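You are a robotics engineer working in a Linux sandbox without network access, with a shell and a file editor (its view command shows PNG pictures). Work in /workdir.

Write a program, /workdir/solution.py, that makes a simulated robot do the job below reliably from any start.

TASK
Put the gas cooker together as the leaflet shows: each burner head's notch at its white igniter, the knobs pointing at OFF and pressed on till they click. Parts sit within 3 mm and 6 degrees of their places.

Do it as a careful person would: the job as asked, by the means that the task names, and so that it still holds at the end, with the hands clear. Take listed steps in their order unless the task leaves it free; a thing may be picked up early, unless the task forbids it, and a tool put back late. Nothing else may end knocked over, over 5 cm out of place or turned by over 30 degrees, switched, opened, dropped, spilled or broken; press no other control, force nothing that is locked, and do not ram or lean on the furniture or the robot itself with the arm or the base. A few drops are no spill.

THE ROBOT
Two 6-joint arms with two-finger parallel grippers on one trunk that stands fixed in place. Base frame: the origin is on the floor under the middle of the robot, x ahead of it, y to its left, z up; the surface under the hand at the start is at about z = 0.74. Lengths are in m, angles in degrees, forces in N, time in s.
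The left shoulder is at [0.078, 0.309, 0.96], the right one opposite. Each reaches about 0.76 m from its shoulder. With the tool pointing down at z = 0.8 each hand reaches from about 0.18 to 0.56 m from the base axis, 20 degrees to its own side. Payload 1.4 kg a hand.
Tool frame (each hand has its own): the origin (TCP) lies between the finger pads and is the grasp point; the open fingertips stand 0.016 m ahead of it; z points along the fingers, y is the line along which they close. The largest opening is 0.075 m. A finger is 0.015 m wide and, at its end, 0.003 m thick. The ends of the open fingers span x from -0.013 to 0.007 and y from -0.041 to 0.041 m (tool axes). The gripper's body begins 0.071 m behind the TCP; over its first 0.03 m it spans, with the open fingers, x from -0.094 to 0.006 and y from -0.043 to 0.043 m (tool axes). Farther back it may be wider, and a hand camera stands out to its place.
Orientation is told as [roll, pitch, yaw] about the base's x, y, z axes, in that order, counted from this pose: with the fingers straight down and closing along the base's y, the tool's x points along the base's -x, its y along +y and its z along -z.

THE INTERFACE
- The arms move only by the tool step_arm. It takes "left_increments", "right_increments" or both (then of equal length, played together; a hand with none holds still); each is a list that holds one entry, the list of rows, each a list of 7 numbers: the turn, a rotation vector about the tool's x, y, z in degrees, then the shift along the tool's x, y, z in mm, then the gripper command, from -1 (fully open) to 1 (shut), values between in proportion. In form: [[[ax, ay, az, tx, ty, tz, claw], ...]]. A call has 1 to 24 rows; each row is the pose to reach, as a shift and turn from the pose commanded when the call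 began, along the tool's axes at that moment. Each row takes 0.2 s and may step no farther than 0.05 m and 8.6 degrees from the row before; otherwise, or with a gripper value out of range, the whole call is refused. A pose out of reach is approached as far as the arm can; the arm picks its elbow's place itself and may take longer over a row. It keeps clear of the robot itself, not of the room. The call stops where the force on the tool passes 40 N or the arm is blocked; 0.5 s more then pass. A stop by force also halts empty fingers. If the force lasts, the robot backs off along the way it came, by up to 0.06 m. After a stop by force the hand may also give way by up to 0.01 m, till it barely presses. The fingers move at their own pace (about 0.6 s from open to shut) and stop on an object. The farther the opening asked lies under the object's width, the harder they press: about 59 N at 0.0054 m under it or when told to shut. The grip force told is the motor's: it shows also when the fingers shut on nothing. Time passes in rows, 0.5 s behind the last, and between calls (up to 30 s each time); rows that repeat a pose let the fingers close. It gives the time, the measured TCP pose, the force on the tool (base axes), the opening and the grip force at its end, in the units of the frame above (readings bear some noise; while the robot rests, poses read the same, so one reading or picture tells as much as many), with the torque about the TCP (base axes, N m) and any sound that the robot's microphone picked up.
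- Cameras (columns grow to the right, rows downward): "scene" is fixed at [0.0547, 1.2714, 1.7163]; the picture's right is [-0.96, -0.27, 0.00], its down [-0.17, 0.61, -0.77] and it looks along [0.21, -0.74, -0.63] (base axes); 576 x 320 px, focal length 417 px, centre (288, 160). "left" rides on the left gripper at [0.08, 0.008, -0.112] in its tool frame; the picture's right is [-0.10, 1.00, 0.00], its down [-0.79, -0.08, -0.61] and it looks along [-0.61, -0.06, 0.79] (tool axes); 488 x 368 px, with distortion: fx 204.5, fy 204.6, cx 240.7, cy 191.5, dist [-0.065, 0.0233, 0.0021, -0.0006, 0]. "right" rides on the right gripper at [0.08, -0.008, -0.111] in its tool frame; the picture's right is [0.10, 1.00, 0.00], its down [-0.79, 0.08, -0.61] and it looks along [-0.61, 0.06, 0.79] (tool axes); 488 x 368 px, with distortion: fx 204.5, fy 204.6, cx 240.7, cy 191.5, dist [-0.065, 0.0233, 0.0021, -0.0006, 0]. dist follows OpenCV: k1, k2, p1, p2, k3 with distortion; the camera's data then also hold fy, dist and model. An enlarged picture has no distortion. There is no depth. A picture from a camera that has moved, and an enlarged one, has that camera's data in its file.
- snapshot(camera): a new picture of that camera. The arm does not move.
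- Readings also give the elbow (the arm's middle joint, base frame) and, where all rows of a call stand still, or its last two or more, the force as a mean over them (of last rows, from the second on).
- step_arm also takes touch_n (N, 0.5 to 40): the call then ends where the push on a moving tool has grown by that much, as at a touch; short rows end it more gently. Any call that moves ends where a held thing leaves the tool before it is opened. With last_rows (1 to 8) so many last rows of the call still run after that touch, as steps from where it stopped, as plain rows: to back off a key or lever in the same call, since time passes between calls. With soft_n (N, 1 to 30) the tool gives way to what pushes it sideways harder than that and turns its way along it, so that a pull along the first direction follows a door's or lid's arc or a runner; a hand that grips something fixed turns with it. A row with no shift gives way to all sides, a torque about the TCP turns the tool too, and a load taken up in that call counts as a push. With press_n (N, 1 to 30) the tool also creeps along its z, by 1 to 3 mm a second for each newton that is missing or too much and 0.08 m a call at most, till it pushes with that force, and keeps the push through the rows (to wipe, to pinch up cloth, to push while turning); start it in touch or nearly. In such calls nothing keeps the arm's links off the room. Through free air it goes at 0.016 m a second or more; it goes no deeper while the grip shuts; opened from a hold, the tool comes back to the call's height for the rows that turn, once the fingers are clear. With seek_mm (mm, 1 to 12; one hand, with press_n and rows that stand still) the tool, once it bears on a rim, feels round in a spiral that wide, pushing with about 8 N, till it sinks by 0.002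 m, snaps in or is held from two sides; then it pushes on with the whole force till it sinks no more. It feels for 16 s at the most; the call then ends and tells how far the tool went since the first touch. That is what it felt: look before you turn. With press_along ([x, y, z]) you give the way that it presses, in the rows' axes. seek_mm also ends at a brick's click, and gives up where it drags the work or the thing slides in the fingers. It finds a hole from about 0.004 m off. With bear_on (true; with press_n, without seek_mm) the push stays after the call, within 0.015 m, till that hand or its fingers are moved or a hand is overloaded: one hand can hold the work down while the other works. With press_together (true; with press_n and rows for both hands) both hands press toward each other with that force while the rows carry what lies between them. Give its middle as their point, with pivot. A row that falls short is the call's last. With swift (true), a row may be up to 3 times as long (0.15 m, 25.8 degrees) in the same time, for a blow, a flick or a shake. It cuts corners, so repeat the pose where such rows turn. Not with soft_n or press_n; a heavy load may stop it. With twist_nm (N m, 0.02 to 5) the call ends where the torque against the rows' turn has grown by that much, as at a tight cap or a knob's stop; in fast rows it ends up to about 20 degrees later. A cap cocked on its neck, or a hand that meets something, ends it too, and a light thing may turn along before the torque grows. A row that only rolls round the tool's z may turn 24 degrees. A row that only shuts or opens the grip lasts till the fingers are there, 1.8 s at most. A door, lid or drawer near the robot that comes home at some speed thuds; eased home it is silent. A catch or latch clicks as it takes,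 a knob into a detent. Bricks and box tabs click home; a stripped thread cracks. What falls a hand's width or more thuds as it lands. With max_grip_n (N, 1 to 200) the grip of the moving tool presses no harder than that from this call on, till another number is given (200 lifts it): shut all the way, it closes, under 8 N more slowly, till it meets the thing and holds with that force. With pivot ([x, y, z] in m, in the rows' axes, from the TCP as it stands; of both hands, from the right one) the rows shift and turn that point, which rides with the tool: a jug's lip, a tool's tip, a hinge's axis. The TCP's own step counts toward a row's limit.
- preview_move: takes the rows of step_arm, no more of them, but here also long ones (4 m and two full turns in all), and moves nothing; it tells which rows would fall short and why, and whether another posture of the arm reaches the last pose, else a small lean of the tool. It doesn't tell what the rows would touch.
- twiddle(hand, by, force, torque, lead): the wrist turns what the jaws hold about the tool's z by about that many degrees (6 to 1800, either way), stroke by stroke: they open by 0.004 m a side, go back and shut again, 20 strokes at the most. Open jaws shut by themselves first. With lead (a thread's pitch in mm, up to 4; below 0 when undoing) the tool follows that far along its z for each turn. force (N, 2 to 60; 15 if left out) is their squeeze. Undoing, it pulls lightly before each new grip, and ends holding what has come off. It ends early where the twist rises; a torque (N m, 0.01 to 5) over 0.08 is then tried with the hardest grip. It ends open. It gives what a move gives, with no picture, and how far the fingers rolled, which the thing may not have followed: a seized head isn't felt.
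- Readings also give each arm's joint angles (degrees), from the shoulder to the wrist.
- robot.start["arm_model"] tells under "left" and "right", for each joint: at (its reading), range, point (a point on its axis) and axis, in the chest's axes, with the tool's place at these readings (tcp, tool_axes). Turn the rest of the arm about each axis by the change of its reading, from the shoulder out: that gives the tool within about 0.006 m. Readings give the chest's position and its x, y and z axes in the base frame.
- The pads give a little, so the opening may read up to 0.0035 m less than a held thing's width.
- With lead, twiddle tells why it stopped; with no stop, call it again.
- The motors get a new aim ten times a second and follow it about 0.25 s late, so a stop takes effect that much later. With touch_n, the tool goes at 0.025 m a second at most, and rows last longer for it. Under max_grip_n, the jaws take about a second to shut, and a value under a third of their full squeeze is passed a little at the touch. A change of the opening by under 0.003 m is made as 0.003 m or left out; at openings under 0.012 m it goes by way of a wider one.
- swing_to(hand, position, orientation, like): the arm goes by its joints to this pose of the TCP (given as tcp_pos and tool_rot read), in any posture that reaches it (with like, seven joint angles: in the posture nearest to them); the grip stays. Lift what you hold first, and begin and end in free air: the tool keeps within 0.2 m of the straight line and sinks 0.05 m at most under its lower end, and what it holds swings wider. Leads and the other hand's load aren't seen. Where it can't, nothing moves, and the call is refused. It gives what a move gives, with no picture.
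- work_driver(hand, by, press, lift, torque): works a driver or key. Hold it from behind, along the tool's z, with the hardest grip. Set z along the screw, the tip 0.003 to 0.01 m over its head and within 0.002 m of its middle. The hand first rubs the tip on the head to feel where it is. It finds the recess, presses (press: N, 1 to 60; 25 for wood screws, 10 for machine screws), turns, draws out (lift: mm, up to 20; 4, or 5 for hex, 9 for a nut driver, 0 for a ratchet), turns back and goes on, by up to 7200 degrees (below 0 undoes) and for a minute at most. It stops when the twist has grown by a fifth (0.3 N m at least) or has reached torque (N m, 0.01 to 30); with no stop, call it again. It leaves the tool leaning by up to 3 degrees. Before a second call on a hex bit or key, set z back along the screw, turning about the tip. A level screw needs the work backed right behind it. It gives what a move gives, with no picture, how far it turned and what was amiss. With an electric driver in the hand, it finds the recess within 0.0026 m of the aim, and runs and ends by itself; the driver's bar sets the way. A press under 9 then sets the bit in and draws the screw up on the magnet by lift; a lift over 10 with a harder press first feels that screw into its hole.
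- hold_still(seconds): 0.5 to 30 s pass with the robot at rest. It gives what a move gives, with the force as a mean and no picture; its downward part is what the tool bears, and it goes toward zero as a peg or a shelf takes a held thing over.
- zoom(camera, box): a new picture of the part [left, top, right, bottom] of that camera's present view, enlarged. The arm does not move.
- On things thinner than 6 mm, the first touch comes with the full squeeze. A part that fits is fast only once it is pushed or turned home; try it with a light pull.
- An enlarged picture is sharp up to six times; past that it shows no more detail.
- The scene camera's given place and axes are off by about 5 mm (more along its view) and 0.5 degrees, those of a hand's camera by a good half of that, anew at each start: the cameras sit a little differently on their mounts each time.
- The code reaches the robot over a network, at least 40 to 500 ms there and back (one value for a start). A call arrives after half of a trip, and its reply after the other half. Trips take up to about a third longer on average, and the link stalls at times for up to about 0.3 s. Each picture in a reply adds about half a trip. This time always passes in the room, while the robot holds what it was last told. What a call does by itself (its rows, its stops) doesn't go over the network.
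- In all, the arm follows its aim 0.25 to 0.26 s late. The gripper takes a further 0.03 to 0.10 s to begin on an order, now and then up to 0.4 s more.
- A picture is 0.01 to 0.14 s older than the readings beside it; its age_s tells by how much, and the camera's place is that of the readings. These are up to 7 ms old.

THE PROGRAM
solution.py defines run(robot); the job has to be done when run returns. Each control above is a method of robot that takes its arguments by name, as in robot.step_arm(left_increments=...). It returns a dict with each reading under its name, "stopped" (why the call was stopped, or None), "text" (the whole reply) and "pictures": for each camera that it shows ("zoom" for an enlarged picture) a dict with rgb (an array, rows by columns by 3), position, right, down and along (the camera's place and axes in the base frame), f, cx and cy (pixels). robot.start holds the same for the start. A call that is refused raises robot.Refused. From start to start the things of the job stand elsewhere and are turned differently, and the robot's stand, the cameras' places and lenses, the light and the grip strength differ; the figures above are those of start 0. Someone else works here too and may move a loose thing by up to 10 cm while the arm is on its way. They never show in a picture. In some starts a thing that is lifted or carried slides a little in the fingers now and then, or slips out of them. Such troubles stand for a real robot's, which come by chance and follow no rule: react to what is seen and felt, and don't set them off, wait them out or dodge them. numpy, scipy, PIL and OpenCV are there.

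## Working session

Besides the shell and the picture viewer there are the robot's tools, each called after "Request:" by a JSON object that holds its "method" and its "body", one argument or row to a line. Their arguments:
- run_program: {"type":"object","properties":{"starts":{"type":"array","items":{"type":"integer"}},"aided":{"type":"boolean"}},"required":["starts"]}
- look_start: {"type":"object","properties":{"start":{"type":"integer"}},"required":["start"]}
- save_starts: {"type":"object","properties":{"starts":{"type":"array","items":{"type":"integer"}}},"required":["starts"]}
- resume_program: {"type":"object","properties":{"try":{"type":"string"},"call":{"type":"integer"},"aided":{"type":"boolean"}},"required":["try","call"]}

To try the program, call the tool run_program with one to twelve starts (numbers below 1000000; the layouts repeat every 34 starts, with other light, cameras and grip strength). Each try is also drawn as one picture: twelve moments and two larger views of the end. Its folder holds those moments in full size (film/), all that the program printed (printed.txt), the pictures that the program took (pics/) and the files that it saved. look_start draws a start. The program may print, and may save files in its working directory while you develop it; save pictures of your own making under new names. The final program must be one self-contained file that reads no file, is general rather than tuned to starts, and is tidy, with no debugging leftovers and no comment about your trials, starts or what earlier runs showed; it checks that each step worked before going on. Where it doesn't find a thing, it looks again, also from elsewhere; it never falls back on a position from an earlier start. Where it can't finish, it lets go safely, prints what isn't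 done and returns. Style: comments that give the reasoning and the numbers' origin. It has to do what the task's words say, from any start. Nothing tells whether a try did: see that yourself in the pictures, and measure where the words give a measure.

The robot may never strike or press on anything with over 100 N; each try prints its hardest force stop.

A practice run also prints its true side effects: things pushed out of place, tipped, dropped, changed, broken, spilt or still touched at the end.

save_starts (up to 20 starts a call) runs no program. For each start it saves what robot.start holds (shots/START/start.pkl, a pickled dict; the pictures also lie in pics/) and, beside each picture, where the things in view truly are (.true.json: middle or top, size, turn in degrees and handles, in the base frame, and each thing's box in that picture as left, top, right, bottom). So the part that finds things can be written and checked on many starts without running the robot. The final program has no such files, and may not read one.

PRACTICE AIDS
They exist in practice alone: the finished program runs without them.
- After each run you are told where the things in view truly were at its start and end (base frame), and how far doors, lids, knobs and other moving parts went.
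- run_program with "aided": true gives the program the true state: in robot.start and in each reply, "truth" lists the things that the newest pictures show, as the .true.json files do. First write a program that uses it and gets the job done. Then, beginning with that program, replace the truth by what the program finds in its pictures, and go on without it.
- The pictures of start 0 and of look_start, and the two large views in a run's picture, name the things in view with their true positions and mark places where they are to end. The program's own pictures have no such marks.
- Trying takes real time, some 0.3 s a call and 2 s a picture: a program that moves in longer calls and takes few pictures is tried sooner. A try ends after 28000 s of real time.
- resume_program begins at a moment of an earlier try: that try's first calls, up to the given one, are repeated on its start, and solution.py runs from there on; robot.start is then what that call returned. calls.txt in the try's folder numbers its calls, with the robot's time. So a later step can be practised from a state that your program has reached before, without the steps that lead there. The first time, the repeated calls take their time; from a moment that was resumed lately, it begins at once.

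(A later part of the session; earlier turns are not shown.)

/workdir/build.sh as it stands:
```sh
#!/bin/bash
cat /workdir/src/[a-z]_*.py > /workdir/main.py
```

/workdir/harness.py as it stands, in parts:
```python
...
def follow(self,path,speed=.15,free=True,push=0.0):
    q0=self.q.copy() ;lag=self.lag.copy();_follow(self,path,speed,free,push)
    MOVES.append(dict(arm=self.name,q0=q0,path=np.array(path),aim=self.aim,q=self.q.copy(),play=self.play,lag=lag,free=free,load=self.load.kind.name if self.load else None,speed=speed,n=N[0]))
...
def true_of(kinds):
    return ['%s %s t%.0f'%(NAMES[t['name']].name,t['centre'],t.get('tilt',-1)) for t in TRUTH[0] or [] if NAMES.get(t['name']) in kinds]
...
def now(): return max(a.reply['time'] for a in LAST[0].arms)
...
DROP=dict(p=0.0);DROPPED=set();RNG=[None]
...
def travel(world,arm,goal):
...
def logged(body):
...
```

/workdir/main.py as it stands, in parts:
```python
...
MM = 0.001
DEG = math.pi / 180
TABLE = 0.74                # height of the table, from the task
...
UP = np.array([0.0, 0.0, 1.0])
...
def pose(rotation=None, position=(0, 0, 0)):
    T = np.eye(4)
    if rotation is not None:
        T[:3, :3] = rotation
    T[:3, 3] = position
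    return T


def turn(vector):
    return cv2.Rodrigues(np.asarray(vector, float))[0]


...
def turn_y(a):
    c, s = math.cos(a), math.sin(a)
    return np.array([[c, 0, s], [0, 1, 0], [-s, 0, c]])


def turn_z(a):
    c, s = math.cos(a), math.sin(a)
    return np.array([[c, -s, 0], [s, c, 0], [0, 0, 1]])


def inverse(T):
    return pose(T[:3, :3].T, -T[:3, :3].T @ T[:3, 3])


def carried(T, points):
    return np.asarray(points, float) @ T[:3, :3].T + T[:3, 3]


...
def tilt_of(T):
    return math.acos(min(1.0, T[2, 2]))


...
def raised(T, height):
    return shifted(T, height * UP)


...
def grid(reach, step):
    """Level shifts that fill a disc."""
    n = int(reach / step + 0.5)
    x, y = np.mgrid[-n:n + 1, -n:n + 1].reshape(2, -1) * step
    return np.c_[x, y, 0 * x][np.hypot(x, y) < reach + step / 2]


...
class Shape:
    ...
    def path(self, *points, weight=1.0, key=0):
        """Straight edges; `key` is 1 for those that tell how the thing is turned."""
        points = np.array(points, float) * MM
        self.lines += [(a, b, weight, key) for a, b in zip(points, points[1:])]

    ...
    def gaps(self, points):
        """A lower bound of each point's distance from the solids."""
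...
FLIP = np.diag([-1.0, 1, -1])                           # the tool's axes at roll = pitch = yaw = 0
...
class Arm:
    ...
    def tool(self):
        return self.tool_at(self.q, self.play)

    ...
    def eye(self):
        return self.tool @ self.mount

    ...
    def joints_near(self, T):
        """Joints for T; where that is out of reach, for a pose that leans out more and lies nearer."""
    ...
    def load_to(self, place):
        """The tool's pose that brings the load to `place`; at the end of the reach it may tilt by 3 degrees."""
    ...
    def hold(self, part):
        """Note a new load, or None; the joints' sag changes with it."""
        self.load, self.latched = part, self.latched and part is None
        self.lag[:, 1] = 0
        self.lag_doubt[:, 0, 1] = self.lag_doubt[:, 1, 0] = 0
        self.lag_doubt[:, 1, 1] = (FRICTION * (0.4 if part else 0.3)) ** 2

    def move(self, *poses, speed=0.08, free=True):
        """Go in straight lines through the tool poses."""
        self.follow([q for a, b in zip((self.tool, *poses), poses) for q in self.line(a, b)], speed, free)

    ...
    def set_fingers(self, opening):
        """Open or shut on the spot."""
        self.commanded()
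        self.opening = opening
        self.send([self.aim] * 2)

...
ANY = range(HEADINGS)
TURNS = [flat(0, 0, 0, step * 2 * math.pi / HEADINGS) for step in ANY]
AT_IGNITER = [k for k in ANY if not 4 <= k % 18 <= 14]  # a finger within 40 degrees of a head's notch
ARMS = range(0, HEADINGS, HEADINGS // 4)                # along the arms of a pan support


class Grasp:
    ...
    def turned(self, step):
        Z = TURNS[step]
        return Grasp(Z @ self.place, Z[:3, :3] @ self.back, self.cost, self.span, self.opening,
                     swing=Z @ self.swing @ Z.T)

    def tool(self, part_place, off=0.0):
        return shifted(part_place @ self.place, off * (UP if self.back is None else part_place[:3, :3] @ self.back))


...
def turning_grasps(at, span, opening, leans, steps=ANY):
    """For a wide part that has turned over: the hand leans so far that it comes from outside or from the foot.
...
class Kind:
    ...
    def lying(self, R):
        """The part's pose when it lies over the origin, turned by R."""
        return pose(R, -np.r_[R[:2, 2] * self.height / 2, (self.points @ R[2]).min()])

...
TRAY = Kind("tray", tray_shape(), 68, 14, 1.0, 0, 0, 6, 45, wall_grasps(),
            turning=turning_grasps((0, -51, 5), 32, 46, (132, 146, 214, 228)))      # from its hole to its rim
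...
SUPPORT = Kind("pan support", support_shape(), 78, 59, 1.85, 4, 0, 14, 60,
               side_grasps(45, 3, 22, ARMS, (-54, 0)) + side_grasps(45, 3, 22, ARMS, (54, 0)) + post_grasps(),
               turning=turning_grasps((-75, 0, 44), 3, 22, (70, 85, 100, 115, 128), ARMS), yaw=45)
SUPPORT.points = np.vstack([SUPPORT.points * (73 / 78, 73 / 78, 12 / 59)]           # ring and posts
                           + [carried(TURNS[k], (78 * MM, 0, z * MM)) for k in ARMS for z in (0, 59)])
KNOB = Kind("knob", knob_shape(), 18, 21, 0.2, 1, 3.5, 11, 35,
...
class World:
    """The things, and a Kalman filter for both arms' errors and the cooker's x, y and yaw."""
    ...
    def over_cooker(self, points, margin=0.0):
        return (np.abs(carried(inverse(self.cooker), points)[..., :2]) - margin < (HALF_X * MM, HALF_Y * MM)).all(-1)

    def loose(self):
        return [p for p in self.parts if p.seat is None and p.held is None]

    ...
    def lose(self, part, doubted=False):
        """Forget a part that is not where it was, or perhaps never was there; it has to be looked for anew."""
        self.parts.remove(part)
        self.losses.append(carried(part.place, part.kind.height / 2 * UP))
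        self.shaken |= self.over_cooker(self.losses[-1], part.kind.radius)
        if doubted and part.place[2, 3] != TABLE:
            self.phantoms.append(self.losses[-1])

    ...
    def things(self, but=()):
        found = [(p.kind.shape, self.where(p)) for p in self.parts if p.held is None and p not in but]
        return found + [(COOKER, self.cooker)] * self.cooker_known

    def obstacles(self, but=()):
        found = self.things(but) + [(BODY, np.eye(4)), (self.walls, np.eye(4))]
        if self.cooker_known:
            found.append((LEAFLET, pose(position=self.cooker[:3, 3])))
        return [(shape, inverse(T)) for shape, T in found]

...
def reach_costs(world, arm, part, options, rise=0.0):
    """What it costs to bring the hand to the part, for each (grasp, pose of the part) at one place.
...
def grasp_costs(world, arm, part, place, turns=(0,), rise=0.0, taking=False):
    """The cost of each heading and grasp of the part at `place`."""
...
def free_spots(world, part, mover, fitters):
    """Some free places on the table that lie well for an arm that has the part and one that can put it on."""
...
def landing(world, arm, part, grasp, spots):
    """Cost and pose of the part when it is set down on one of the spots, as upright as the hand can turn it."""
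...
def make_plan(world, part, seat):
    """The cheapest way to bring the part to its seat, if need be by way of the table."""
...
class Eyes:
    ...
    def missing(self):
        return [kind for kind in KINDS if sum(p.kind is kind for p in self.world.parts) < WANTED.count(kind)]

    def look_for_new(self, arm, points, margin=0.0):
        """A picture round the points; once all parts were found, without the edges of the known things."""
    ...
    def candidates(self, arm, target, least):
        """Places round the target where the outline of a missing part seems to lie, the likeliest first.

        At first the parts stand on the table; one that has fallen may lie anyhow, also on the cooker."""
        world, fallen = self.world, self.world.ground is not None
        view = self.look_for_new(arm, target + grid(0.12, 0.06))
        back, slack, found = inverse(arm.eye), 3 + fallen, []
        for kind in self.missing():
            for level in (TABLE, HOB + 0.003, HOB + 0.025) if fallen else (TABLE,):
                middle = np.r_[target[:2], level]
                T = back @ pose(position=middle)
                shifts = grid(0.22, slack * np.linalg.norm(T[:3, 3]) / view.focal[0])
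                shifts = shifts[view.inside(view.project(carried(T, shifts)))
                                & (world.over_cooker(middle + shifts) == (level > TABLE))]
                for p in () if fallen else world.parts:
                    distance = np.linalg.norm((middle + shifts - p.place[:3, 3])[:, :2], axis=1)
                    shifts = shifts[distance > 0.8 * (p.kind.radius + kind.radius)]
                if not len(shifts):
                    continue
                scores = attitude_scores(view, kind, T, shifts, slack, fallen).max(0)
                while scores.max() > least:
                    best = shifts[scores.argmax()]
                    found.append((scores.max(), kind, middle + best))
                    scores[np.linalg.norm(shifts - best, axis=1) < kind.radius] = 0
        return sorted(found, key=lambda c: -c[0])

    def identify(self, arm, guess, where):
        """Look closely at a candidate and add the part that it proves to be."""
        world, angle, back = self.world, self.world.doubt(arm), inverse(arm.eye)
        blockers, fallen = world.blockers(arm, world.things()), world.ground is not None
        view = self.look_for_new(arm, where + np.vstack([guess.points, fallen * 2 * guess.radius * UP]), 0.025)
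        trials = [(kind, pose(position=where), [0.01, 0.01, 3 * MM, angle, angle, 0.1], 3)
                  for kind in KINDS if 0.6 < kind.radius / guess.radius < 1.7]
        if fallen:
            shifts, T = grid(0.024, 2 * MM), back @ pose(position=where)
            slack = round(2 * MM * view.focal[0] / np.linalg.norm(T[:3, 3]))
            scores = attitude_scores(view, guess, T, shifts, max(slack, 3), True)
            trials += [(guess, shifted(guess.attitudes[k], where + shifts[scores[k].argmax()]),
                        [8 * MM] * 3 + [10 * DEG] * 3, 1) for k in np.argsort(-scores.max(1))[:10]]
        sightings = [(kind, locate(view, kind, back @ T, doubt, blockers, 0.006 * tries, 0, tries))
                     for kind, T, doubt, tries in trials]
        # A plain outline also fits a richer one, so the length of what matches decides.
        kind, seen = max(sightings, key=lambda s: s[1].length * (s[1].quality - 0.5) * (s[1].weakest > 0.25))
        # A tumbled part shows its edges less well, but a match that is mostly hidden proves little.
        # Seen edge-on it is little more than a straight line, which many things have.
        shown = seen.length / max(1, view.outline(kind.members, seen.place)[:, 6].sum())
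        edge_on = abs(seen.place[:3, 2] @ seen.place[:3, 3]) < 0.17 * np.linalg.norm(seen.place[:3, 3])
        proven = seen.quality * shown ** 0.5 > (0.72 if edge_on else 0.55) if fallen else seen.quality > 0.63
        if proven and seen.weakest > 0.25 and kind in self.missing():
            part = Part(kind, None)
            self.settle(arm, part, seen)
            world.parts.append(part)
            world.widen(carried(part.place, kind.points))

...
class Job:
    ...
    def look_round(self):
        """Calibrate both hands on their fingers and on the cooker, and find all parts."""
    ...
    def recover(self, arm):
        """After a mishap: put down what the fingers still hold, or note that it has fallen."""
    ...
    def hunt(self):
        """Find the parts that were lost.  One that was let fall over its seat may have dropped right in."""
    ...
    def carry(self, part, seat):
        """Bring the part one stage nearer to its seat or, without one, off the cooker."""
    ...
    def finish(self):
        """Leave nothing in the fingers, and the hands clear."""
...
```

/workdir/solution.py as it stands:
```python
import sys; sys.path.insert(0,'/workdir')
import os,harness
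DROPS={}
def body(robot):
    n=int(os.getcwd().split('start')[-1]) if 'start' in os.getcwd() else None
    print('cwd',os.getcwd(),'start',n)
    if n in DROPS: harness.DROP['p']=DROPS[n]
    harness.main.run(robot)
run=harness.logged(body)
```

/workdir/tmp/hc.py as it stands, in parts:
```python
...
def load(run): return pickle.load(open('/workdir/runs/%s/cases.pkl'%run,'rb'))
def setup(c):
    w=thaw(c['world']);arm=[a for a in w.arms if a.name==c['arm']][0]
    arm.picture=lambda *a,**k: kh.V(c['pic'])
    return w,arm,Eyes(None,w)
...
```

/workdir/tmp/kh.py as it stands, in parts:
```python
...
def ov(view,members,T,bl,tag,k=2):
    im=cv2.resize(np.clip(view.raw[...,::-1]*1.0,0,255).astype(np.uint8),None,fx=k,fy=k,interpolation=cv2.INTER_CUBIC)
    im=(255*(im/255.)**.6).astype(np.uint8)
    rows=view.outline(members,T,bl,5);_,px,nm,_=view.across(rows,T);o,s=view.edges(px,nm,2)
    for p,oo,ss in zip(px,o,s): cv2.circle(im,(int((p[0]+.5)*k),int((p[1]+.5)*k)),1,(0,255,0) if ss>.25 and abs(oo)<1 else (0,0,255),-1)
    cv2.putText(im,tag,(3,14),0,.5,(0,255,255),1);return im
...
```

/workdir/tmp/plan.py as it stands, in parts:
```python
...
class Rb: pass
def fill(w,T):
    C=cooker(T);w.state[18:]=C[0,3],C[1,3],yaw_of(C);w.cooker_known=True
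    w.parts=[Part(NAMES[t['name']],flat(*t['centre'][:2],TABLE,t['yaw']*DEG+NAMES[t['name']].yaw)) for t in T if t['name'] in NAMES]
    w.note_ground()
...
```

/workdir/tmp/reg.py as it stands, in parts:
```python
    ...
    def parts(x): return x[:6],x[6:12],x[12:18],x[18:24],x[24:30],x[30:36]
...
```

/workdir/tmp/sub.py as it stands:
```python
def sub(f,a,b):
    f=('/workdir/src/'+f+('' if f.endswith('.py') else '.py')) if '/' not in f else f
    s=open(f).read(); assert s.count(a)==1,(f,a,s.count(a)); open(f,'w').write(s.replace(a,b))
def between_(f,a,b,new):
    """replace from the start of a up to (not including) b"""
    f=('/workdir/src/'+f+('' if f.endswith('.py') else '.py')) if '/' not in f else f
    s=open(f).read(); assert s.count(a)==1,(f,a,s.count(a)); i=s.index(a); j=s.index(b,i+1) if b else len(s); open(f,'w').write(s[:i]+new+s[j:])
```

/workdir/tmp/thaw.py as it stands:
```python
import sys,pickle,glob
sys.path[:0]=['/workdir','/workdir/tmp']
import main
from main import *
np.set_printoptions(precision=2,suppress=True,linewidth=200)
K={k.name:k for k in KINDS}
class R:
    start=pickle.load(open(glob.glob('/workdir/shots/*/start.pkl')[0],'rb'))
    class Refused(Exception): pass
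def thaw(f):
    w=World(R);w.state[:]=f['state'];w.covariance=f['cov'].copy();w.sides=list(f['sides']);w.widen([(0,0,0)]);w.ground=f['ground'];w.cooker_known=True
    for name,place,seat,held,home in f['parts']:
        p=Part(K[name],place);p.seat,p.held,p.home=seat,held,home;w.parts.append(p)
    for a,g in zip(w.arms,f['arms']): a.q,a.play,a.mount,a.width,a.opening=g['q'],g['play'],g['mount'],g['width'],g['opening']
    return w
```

```bash
cd /workdir; export PYTHONPATH=$PYTHONPATH:tmp; cat > tmp/t60.py <<'E'
from hc import *
C=load('035_start132');ims=[]
for c in C:
    w,arm,e=setup(c);t0=time.time()
    if c['what']=='cand' and np.linalg.norm(c['args'][0][:2]-(.416,-.195))<.2:
        r=e.candidates(arm,*c['args'])
        print(c['n'],c['args'][0],' '.join('%.2f@%.2f,%.2f,%.2f'%(x[0],*x[2]) for x in r[:6]),len(r),'%.0fs'%(time.time()-t0),flush=True)
        for x in r[:8]:
            if np.linalg.norm(x[2][:2]-(.416,-.195))<.05:
                res=[];_l=main.locate
                def loc(view,kind,*a,**k):
                    s=_l(view,kind,*a,**k);res.append((kind,s,view,a[2]));return s
                main.locate=loc;m=len(w.parts);t0=time.time();e.identify(arm,SUPPORT,x[2]);main.locate=_l
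                res.sort(key=lambda r:-r[1].quality)
                print('   ',x[2],' '.join('%.2f/%.2f/t%.0f/w%.2f'%(s.quality,s.keyed,tilt_of(arm.eye@s.place)/DEG,s.weakest) for k,s,*_ in res[:4]),'->',[(carried(p.place,UP*.0295).round(3).tolist(),round(tilt_of(p.place)/DEG)) for p in w.parts[m:]],'%.0fs'%(time.time()-t0),flush=True)
                k,s,v,bl=res[0];ims.append(kh.ov(v,k.members,s.place,bl,'%d %.2f'%(c['n'],s.quality),1));del w.parts[m:]
ims=ims[:6];ims+=[ims[0]*0]*(-len(ims)%3)
cv2.imwrite('/workdir/tmp/m.png',np.vstack([np.hstack(ims[i:i+3]) for i in range(0,len(ims),3)]))
E
cat > tmp/t61.py <<'E'
from plan import *
rng=np.random.default_rng(1)
for s in (30,3,12,22):
    r=Rb();r.start=pickle.load(open(f'shots/{s}/start.pkl','rb'));w=World(r);fill(w,things(s))
    for kind,tilt in ((SUPPORT,111),(SUPPORT,180),(TRAY,180)):
        out=[];t0=time.time()
        p=[p for p in w.parts if p.kind is kind][0];old=p.place
        for k in range(5):
            for _ in range(500):
                at=np.array([rng.uniform(.28,.65),rng.uniform(-.3,.6),TABLE])
                if min(sh.gaps(carried(b,[at+.03*UP]))[0] for sh,b in w.obstacles(but=[p]))>kind.radius+.01 and w.over_cooker(at,.2): break
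            p.place=pose(position=at)@kind.lying(turn_z(rng.uniform(0,6.3))@turn_y(tilt*DEG)@turn_z(kind.yaw))
            plan=make_plan(w,p,None)
            if plan.arm is None: out.append('NONE%s'%at[:2].round(2));continue
            c,spot=landing(w,plan.arm,p,plan.grasp,free_spots(w,p,plan.arm,[plan.arm])[:3])
            out.append('%.1f l%.0f>t%.0f'%(plan.cost,math.acos(-plan.grasp.tool(p.place)[2,2])/DEG,tilt_of(spot)/DEG))
        p.place=old
        print(s,kind.name,tilt,' | '.join(out),'%.0fs'%(time.time()-t0),flush=True)
E
(timeout 550 python tmp/t61.py > tmp/t61.txt 2>&1 &); timeout 560 python tmp/t60.py; cat tmp/t61.txt
```

```text
305 [ 0.59 -0.15  0.74] 0.40@0.50,-0.14,0.74 0.24@0.56,-0.08,0.81 0.23@0.67,-0.22,0.74 0.23@0.56,-0.22,0.74 0.22@0.54,-0.02,0.83 0.17@0.58,-0.12,0.74 8 18s
386 [ 0.48 -0.25  0.74] 0.29@0.49,-0.28,0.74 0.22@0.49,-0.19,0.74 0.20@0.48,-0.36,0.74 0.19@0.40,-0.21,0.74 0.19@0.56,-0.32,0.74 0.15@0.56,-0.23,0.74 9 19s
    [ 0.4  -0.21  0.74] 0.63/0.73/t109/w0.55 0.46/0.45/t113/w0.33 0.35/0.43/t103/w0.23 0.30/0.29/t79/w0.22 -> [] 4s
530 [ 0.28 -0.25  0.74] 0.24@0.36,-0.30,0.74 0.19@0.34,-0.23,0.74 0.19@0.19,-0.15,0.74 0.19@0.19,-0.25,0.74 0.18@0.36,-0.38,0.74 0.16@0.19,-0.33,0.74 8 17s
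875 [ 0.55 -0.15  0.74] 0.39@0.44,-0.07,0.83 0.29@0.51,-0.15,0.74 0.26@0.45,-0.07,0.81 0.19@0.48,-0.08,0.74 0.17@0.43,-0.15,0.74 0.15@0.59,-0.12,0.74 10 16s
    [ 0.43 -0.15  0.74] 0.25/0.08/t123/w0.10 0.18/0.11/t102/w0.11 0.16/0.10/t93/w0.10 0.16/0.07/t123/w0.07 -> [] 3s
1244 [ 0.35 -0.15  0.74] 0.30@0.43,-0.20,0.74 0.20@0.36,-0.17,0.74 0.18@0.42,-0.12,0.74 0.15@0.38,-0.26,0.74 0.13@0.23,-0.10,0.74 0.12@0.33,-0.02,0.74 12 16s
    [ 0.43 -0.2   0.74] 0.36/0.20/t54/w0.23 0.34/0.31/t113/w0.29 0.32/0.25/t125/w0.23 0.31/0.35/t102/w0.27 -> [] 3s
1778 [ 0.52 -0.25  0.74] 0.31@0.54,-0.25,0.74 0.28@0.54,-0.33,0.74 0.20@0.54,-0.17,0.74 0.18@0.53,-0.41,0.74 0.18@0.45,-0.24,0.74 0.09@0.61,-0.12,0.74 7 15s
1889 [ 0.41 -0.35  0.74] 0.26@0.48,-0.24,0.74 0.22@0.39,-0.31,0.74 0.19@0.41,-0.19,0.74 0.16@0.34,-0.25,0.74 0.16@0.56,-0.26,0.74 0.16@0.34,-0.36,0.74 9 14s
    [ 0.41 -0.19  0.74] 0.44/0.29/t114/w0.34 0.42/0.38/t71/w0.29 0.38/0.25/t114/w0.22 0.37/0.47/t103/w0.16 -> [] 2s
2060 [ 0.41 -0.07  0.8 ] 0.28@0.43,-0.11,0.74 0.24@0.48,-0.17,0.74 0.22@0.41,-0.06,0.83 0.22@0.41,-0.07,0.81 0.20@0.56,-0.17,0.74 0.18@0.42,-0.23,0.74 17 25s
    [ 0.42 -0.23  0.74] 0.50/0.33/t58/w0.30 0.46/0.31/t114/w0.22 0.34/0.26/t58/w0.22 0.32/0.17/t126/w0.22 -> [] 2s
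30 pan support 111 5.1 l60>t12 | 3.3 l70>t0 | 7.8 l41>t54 | NONE[0.61 0.51] | 4.4 l60>t6 2s
30 pan support 180 18.1 l52>t66 | 11.6 l52>t66 | 10.1 l52>t66 | 19.2 l52>t66 | 10.4 l52>t66 1s
30 tray 180 10.0 l48>t72 | 9.8 l48>t72 | 9.7 l48>t72 | 9.7 l48>t72 | 9.9 l48>t72 4s
3 pan support 111 3.9 l70>t0 | NONE[0.58 0.51] | NONE[0.61 0.47] | 5.5 l60>t12 | 4.9 l67>t0 1s
3 pan support 180 NONE[0.29 0.14] | 10.3 l52>t66 | NONE[0.6  0.41] | 18.5 l52>t66 | 10.7 l52>t66 0s
3 tray 180 10.0 l48>t72 | 9.8 l48>t72 | 9.6 l48>t72 | 10.3 l48>t72 | 9.9 l48>t72 6s
12 pan support 111 5.5 l51>t24 | 2.7 l67>t0 | 7.8 l41>t54 | 5.5 l51>t24 | 6.4 l45>t36 3s
12 pan support 180 18.9 l52>t66 | 10.4 l52>t66 | 12.7 l52>t66 | NONE[ 0.38 -0.03] | 12.4 l52>t66 1s
12 tray 180 10.2 l48>t78 | 10.2 l48>t78 | 10.3 l48>t78 | 10.4 l48>t78 | 10.3 l48>t78 5s
22 pan support 111 2.4 l70>t0 | 7.8 l41>t54 | 5.5 l60>t12 | 5.8 l60>t12 | 2.4 l70>t0 3s
22 pan support 180 NONE[0.5  0.59] | NONE[0.54 0.59] | 12.3 l52>t66 | 19.3 l52>t66 | NONE[0.46 0.59] 1s
22 tray 180 9.8 l48>t72 | 9.8 l48>t72 | 9.8 l48>t72 | 9.8 l48>t72 | 9.8 l48>t72 4s
```

View /workdir/tmp/m.png

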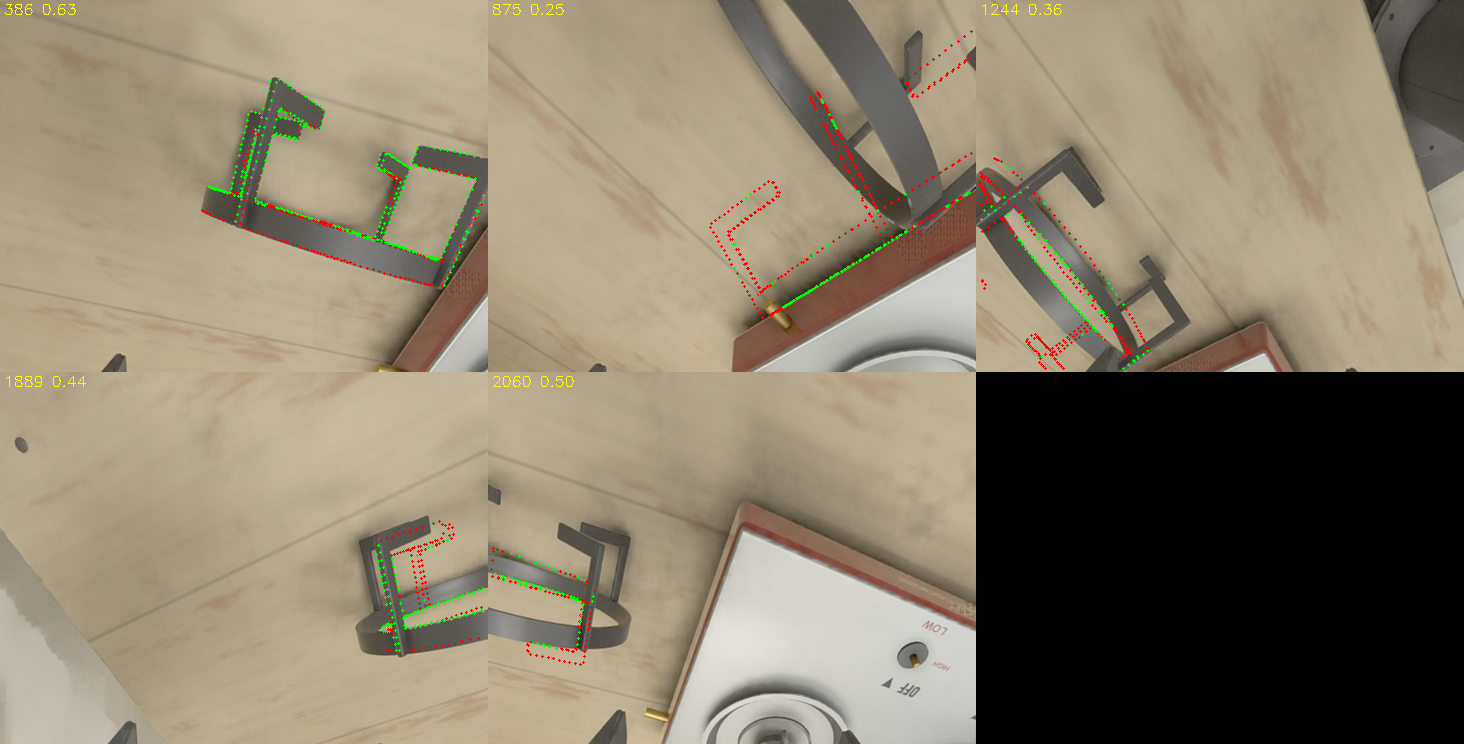

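```bash
cd /workdir; export PYTHONPATH=$PYTHONPATH:tmp; cat > tmp/e60.py <<'E'
from sub import *
sub('h_eyes','''        view = self.look_for_new(arm, target + grid(0.12, 0.06))
''','''        view = self.look_for_new(arm, target + grid(0.12, 0.06), 0.05 * (fallen and SUPPORT in self.missing()))
''')
sub('h_eyes','''        # Seen edge-on it is little more than a straight line, which many things have.
''','''        # Seen edge-on a part without posts is little more than a straight line, which many things have.
''')
sub('h_eyes','''        proven = seen.quality * shown ** 0.5 > (0.72 if edge_on else 0.55) if fallen else seen.quality > 0.63
''','''        needed = 0.72 if edge_on and kind is not SUPPORT else 0.55
        proven = seen.quality * shown ** 0.5 > needed if fallen else seen.quality > 0.63
''')
sub('e_kinds','''               turning=turning_grasps((-75, 0, 44), 3, 22, (70, 85, 100, 115, 128), ARMS), yaw=45)
''','''               turning=turning_grasps((-75, 0, 44), 3, 22, (70, 85, 100, 115, 128), ARMS)
               + turning_grasps((0, -71, 4), 4.5, 22, (125, 140, 220, 235), BETWEEN_ARMS), yaw=45)
''')
sub('e_kinds','''# along the arms of a pan support
''','''# along the arms of a pan support
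BETWEEN_ARMS = [k for k in ANY if 3 <= k % 9 <= 6]
''')
E
python tmp/e60.py && ./build.sh
cat >> harness.py <<'E'
def flip(job,kind,tilt):
    """practice only: turn a wide part over on the table"""
    w=job.world;best=(np.inf,)
    for part in [p for p in w.loose() if p.kind is kind]:
        for arm in w.arms:
            costs=grasp_costs(w,arm,part,part.place,taking=True);spots=free_spots(w,part,arm,[arm])[:4]
            for v,step in enumerate(costs.argmin(0)):
                if not costs[step,v]<best[0]: continue
                g=kind.grasps[v].turned(step);r=g.place[:3,3]*(1,1,0);axis=np.cross(r/np.linalg.norm(r),UP)
                ly=kind.lying(turn(tilt*DEG*axis))
                if tilt_of(ly@g.place)<108*DEG: continue
                for s in spots:
                    P=[pose(position=s)@Z@ly for Z in TURNS];c=reach_costs(w,arm,part,[(g,p) for p in P])+costs[step,v]+RNG[0].random(36)
                    if c.min()<best[0]: best=(c.min(),part,arm,g,P[c.argmin()])
    if len(best)==1: return print('NO FLIP')
    _,part,arm,g,P=best;print('FLIP',kind.name,tilt,arm.name,'cost %.1f'%best[0],P[:3,3].round(3))
    if not job.pick(part,arm,g): return
    main.travel(w,arm,raised(P,.02)@inverse(part.held));arm.move(arm.load_to(raised(P,-2*MM)),speed=.04,free=False)
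    part.place,part.held=arm.tool@part.held,None;arm.hold(None);arm.set_fingers(.04)
    arm.follow([arm.joints_near(arm.tool@pose(position=(0,0,-k*.02))) for k in range(1,6)],.08,False);w.lose(part)
def flips(robot,todo):
    job=Job(robot);job.look_round();w=job.world
    for kind,tilt in todo:
        try: flip(job,kind,tilt)
        except Trouble as t: print('flip trouble',t)
        for _ in range(7):
            try:
                for arm in w.arms: job.recover(arm)
                if job.eyes.missing(): job.hunt()
                bad=[p for p in w.loose() if tilt_of(p.place)>10*DEG]
                if not bad: print('RIGHT t=%.0f'%now(),true_of([kind]));break
                job.carry(bad[0],None)
            except Trouble as t: print('Trying anew, as',t)
            except Stuck as t: print('Stopped',t);return job.finish()
    job.finish()
E
cat > dev_solution.py <<'E'
import sys; sys.path.insert(0,'/workdir')
import os,harness
from harness import SUPPORT,TRAY
DROPS={}
FLIPS={0:[(SUPPORT,108),(SUPPORT,124)],1:[(SUPPORT,124),(SUPPORT,108)],2:[(TRAY,108),(TRAY,108)],3:[(TRAY,108),(SUPPORT,124)]}
def body(robot):
    n=int(os.getcwd().split('start')[-1]) if 'start' in os.getcwd() else None
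    print('cwd',os.getcwd(),'start',n)
    if n in DROPS: harness.DROP['p']=DROPS[n]
    if n in FLIPS: return harness.flips(robot,FLIPS[n])
    harness.main.run(robot)
run=harness.logged(body)
E
cp dev_solution.py solution.py; timeout 500 python tmp/t61.py
cat > tmp/t62.py <<'E'
from plan import *
import harness
harness.RNG[0]=np.random.default_rng(0)
class J:
    def pick(s,*a): return False
for s in (0,1,2,3):
    r=Rb();r.start=pickle.load(open(f'shots/{s}/start.pkl','rb'));j=J();j.world=World(r);fill(j.world,things(s))
    for k,t in ((SUPPORT,108),(SUPPORT,124),(TRAY,108)): harness.flip(j,k,t)
E
timeout 70 python tmp/t62.py
```

```text
30 pan support 111 5.1 l60>t12 | 3.3 l70>t0 | 7.8 l41>t54 | 9.3 l66>t66 | 4.4 l60>t6 4s
30 pan support 180 9.5 l55>t66 | 9.5 l55>t66 | 9.3 l55>t66 | 9.5 l55>t66 | 9.5 l55>t66 4s
30 tray 180 10.0 l48>t72 | 9.8 l48>t72 | 9.7 l48>t72 | 9.7 l48>t72 | 9.9 l48>t72 4s
3 pan support 111 3.9 l70>t0 | 9.4 l66>t66 | 8.5 l19>t66 | 5.5 l60>t12 | 4.9 l67>t0 4s
3 pan support 180 9.0 l55>t66 | 9.1 l55>t66 | 9.8 l55>t66 | 9.6 l55>t66 | 9.1 l55>t66 4s
3 tray 180 10.0 l48>t72 | 9.8 l48>t72 | 9.6 l48>t72 | 10.3 l48>t72 | 9.9 l48>t72 6s
12 pan support 111 5.5 l51>t24 | 2.7 l67>t0 | 7.8 l41>t54 | 5.5 l51>t24 | 6.4 l45>t36 6s
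12 pan support 180 9.6 l55>t66 | 9.4 l55>t66 | 9.6 l55>t66 | 9.8 l55>t66 | 9.7 l55>t72 3s
12 tray 180 10.2 l48>t78 | 10.2 l48>t78 | 10.3 l48>t78 | 10.4 l48>t78 | 10.3 l48>t78 5s
22 pan support 111 2.4 l70>t0 | 7.8 l41>t54 | 5.5 l60>t12 | 5.8 l60>t12 | 2.4 l70>t0 5s
22 pan support 180 9.9 l55>t66 | 9.9 l55>t66 | 9.8 l55>t66 | 9.8 l55>t66 | 10.0 l55>t66 3s
22 tray 180 9.8 l48>t72 | 9.8 l48>t72 | 9.8 l48>t72 | 9.8 l48>t72 | 9.8 l48>t72 4s
FLIP pan support 108 right cost 2.3 [ 0.42 -0.15  0.83]
FLIP pan support 124 right cost 4.2 [ 0.4  -0.11  0.84]
FLIP tray 108 right cost 0.7 [ 0.43 -0.19  0.81]
FLIP pan support 108 right cost 3.1 [ 0.48 -0.13  0.83]
FLIP pan support 124 left cost 5.1 [0.62 0.56 0.84]
FLIP tray 108 left cost 0.7 [0.42 0.55 0.81]
FLIP pan support 108 left cost 2.7 [0.56 0.51 0.83]
FLIP pan support 124 left cost 5.7 [0.56 0.51 0.84]
FLIP tray 108 left cost 0.5 [ 0.51 -0.05  0.81]
FLIP pan support 108 right cost 2.4 [ 0.42 -0.16  0.83]
FLIP pan support 124 right cost 4.4 [ 0.42 -0.17  0.84]
FLIP tray 108 right cost 0.6 [ 0.47 -0.25  0.81]
```

Request:
{"method": "run_program", "body": {
  "starts": [0,1,2,3,130,132],
  "aided": true
}}

```text
start 0: the program ran to its end; ended at 1928 s after 373 calls; force stops 0; side effects: none; picture: runs/036_start0/film.png
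truly, at the start (base frame, m): gas cooker middle [0.512, 0.129, 0.786], turned -101.0 degrees; burner tray middle [0.295, 0.553, 0.747], turned -137.0 degrees; large burner head middle [0.272, -0.114, 0.753], turned -117.0 degrees; brass flame ring middle [0.277, -0.035, 0.747], turned -90.0 degrees; large burner cap middle [0.27, 0.253, 0.747], turned -93.0 degrees; pan support middle [0.496, 0.476, 0.77], turned 101.0 degrees; burner tray middle [0.375, -0.297, 0.747], turned -141.0 degrees; small burner head middle [0.281, 0.382, 0.753], turned -9.0 degrees; small burner cap middle [0.297, 0.036, 0.747], turned -89.0 degrees; pan support middle [0.615, -0.28, 0.77], turned -69.0 degrees; control knob middle [0.248, 0.106, 0.75], turned -120.0 degrees; control knob middle [0.284, 0.175, 0.75], turned -53.0 degrees
truly, at the end (base frame, m): gas cooker middle [0.512, 0.129, 0.786], turned -101.0 degrees; burner tray middle [0.265, 0.588, 0.747], turned -127.0 degrees; large burner head middle [0.272, -0.114, 0.753], turned -117.0 degrees; brass flame ring middle [0.277, -0.035, 0.747], turned -90.0 degrees; large burner cap middle [0.27, 0.253, 0.747], turned -93.0 degrees; pan support middle [0.435, 0.473, 0.77], turned -141.0 degrees; burner tray middle [0.375, -0.297, 0.747], turned -141.0 degrees; small burner head middle [0.281, 0.382, 0.753], turned -9.0 degrees; small burner cap middle [0.293, 0.038, 0.747], turned -88.0 degrees; pan support middle [0.409, -0.133, 0.77], turned -105.0 degrees; control knob middle [0.248, 0.106, 0.75], turned -120.0 degrees; control knob middle [0.284, 0.175, 0.75], turned -53.0 degrees
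Trying anew, as something keeps the hand from the pan support
Trying anew, as something keeps the hand from the pan support
real 3179s

start 1: the program ran to its end; ended at 1790 s after 338 calls; force stops 0; side effects: none; picture: runs/036_start1/film.png
truly, at the start (base frame, m): gas cooker middle [0.469, 0.169, 0.786], turned -86.0 degrees; burner tray middle [0.433, 0.576, 0.747], turned -82.0 degrees; large burner head middle [0.267, -0.051, 0.753], turned -166.0 degrees; brass flame ring middle [0.277, 0.065, 0.747], turned -90.0 degrees; large burner cap middle [0.47, 0.442, 0.747], turned 85.0 degrees; pan support middle [0.647, 0.617, 0.77], turned 169.0 degrees; burner tray middle [0.349, -0.228, 0.747], turned 126.0 degrees; small burner head middle [0.272, 0.395, 0.753], turned 176.0 degrees; small burner cap middle [0.261, 0.139, 0.747], turned -87.0 degrees; pan support middle [0.549, -0.156, 0.77], turned 172.0 degrees; control knob middle [0.265, 0.202, 0.75], turned -85.0 degrees; control knob middle [0.247, 0.26, 0.75], turned 86.0 degrees
truly, at the end (base frame, m): gas cooker middle [0.469, 0.169, 0.786], turned -86.0 degrees; burner tray middle [0.433, 0.576, 0.747], turned -82.0 degrees; large burner head middle [0.267, -0.051, 0.753], turned -166.0 degrees; brass flame ring middle [0.277, 0.065, 0.747], turned -90.0 degrees; large burner cap middle [0.47, 0.442, 0.747], turned 85.0 degrees; pan support middle [0.633, 0.609, 0.77], turned 164.0 degrees; burner tray middle [0.349, -0.228, 0.747], turned 126.0 degrees; small burner head middle [0.272, 0.395, 0.753], turned 176.0 degrees; small burner cap middle [0.261, 0.139, 0.747], turned -87.0 degrees; pan support middle [0.607, -0.238, 0.77], turned -82.0 degrees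; control knob middle [0.265, 0.202, 0.75], turned -85.0 degrees; control knob middle [0.247, 0.26, 0.75], turned 86.0 degrees
real 3001s

start 2: the program ran to its end; ended at 3780 s after 691 calls; force stops 0; side effects: none; picture: runs/036_start2/film.png
truly, at the start (base frame, m): gas cooker middle [0.559, 0.215, 0.786], turned -91.0 degrees; burner tray middle [0.386, 0.592, 0.747], turned 164.0 degrees; large burner head middle [0.31, -0.032, 0.753], turned 10.0 degrees; brass flame ring middle [0.325, 0.053, 0.747], turned 177.0 degrees; large burner cap middle [0.366, 0.431, 0.747], turned 173.0 degrees; pan support middle [0.596, 0.623, 0.77], turned 95.0 degrees; burner tray middle [0.449, -0.191, 0.747], turned -144.0 degrees; small burner head middle [0.335, 0.324, 0.753], turned 102.0 degrees; small burner cap middle [0.354, 0.132, 0.747], turned -100.0 degrees; pan support middle [0.674, -0.151, 0.77], turned 50.0 degrees; control knob middle [0.348, 0.202, 0.75], turned 95.0 degrees; control knob middle [0.374, 0.259, 0.75], turned 179.0 degrees
truly, at the end (base frame, m): gas cooker middle [0.559, 0.216, 0.786], turned -92.0 degrees; burner tray middle [0.456, -0.111, 0.747], turned 177.0 degrees; large burner head middle [0.306, -0.032, 0.753], turned 11.0 degrees; brass flame ring middle [0.325, 0.053, 0.747], turned 177.0 degrees; large burner cap middle [0.366, 0.431, 0.747], turned 173.0 degrees; pan support middle [0.596, 0.623, 0.77], turned 95.0 degrees; burner tray middle [0.614, -0.269, 0.747], turned 159.0 degrees; small burner head middle [0.335, 0.324, 0.753], turned 102.0 degrees; small burner cap middle [0.354, 0.132, 0.747], turned -100.0 degrees; pan support middle [0.69, -0.145, 0.77], turned 50.0 degrees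; control knob middle [0.348, 0.202, 0.75], turned 95.0 degrees; control knob middle [0.374, 0.259, 0.75], turned 179.0 degrees
Trying anew, as the fingers missed the tray
Trying anew, as the fingers missed the tray
Trying anew, as the fingers missed the tray
Trying anew, as the fingers missed the tray
Trying anew, as a move ended early: stopped in row 4 (right hand): the held thing left the tool; the commanded
real 5876s

start 3: the program ran to its end; ended at 191 s after 95 calls; force stops 0; side effects: none; picture: runs/036_start3/film.png
truly, at the start (base frame, m): gas cooker middle [0.594, 0.104, 0.786], turned -90.0 degrees; burner tray middle [0.412, 0.508, 0.747], turned -174.0 degrees; large burner head middle [0.56, -0.171, 0.753], turned -3.0 degrees; brass flame ring middle [0.416, -0.051, 0.747], turned 7.0 degrees; large burner cap middle [0.388, 0.242, 0.747], turned -85.0 degrees; pan support middle [0.623, 0.478, 0.77], turned 46.0 degrees; burner tray middle [0.395, -0.37, 0.747], turned -4.0 degrees; small burner head middle [0.366, 0.366, 0.753], turned -74.0 degrees; small burner cap middle [0.409, 0.033, 0.747], turned -91.0 degrees; pan support middle [0.575, -0.391, 0.77], turned -13.0 degrees; control knob middle [0.411, 0.099, 0.75], turned -115.0 degrees; control knob middle [0.404, 0.173, 0.75], turned 92.0 degrees
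truly, at the end (base frame, m): gas cooker middle [0.594, 0.104, 0.786], turned -90.0 degrees; burner tray middle [0.408, 0.478, 0.747], turned -84.0 degrees; large burner head middle [0.559, -0.166, 0.753], turned -11.0 degrees; brass flame ring middle [0.416, -0.051, 0.747], turned 7.0 degrees; large burner cap middle [0.388, 0.242, 0.747], turned -85.0 degrees; pan support middle [0.623, 0.478, 0.77], turned 46.0 degrees; burner tray middle [0.389, -0.382, 0.747], turned -17.0 degrees; small burner head middle [0.366, 0.366, 0.753], turned -74.0 degrees; small burner cap middle [0.409, 0.033, 0.747], turned -91.0 degrees; pan support middle [0.486, -0.319, 0.778], turned 122.0 degrees; control knob middle [0.411, 0.099, 0.75], turned -115.0 degrees; control knob middle [0.404, 0.173, 0.75], turned 92.0 degrees
real 270s

start 130: the program ran to its end; ended at 627 s after 612 calls; force stops 0; side effects: none; picture: runs/036_start130/film.png
truly, at the start (base frame, m): gas cooker middle [0.542, 0.133, 0.786], turned -88.0 degrees; burner tray middle [0.266, 0.574, 0.747], turned 91.0 degrees; large burner head middle [0.335, -0.033, 0.753], turned 122.0 degrees; brass flame ring middle [0.253, 0.061, 0.747], turned -96.0 degrees; large burner cap middle [0.319, 0.324, 0.747], turned 138.0 degrees; pan support middle [0.525, 0.524, 0.77], turned 156.0 degrees; burner tray middle [0.345, -0.2, 0.747], turned -61.0 degrees; small burner head middle [0.306, 0.412, 0.753], turned -116.0 degrees; small burner cap middle [0.346, 0.193, 0.747], turned 103.0 degrees; pan support middle [0.555, -0.267, 0.77], turned -53.0 degrees; control knob middle [0.274, 0.165, 0.75], turned 34.0 degrees; control knob middle [0.265, 0.233, 0.75], turned 18.0 degrees
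truly, at the end (base frame, m): gas cooker middle [0.542, 0.133, 0.786], turned -88.0 degrees; burner tray middle [0.573, 0.247, 0.809], turned 73.0 degrees; pan support middle [0.573, 0.247, 0.832], turned 92.0 degrees; burner tray middle [0.583, 0.044, 0.809], turned 39.0 degrees; small burner head middle [0.582, 0.043, 0.823], turned -87.0 degrees; small burner cap middle [0.582, 0.043, 0.837], turned 96.0 degrees; pan support middle [0.584, 0.044, 0.832], turned 3.0 degrees; control knob middle [0.454, 0.094, 0.816], turned -87.0 degrees
Trying anew, as a move ended early: stopped in row 4 (left hand): the held thing left the tool; the commanded 
The cooker is put together.
real 1190s

start 132: the program ran to its end; ended at 565 s after 459 calls; force stops 0; side effects: none; picture: runs/036_start132/film.png
truly, at the start (base frame, m): gas cooker middle [0.494, 0.111, 0.786], turned -94.0 degrees; burner tray middle [0.359, 0.649, 0.747], turned -53.0 degrees; large burner head middle [0.266, -0.081, 0.753], turned -128.0 degrees; brass flame ring middle [0.306, 0.057, 0.747], turned -90.0 degrees; large burner cap middle [0.295, 0.312, 0.747], turned -57.0 degrees; pan support middle [0.681, 0.519, 0.77], turned 53.0 degrees; burner tray middle [0.353, -0.223, 0.747], turned 89.0 degrees; small burner head middle [0.437, 0.436, 0.753], turned 166.0 degrees; small burner cap middle [0.24, 0.444, 0.747], turned 130.0 degrees; pan support middle [0.598, -0.27, 0.77], turned 108.0 degrees; control knob middle [0.255, 0.15, 0.75], turned 137.0 degrees; control knob middle [0.255, 0.215, 0.75], turned 175.0 degrees
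truly, at the end (base frame, m): gas cooker middle [0.494, 0.111, 0.786], turned -94.0 degrees; burner tray middle [0.538, 0.222, 0.809], turned -109.0 degrees; large burner head middle [0.538, 0.221, 0.823], turned -94.0 degrees; large burner cap middle [0.538, 0.222, 0.846], turned -92.0 degrees; pan support middle [0.537, 0.223, 0.832], turned -4.0 degrees; burner tray middle [0.523, 0.018, 0.809], turned 145.0 degrees; small burner head middle [0.524, 0.017, 0.823], turned -94.0 degrees; small burner cap middle [0.523, 0.017, 0.837], turned 15.0 degrees; pan support middle [0.523, 0.017, 0.832], turned 176.0 degrees; control knob middle [0.402, 0.083, 0.816], turned -95.0 degrees
The cooker is put together.
real 899s
```

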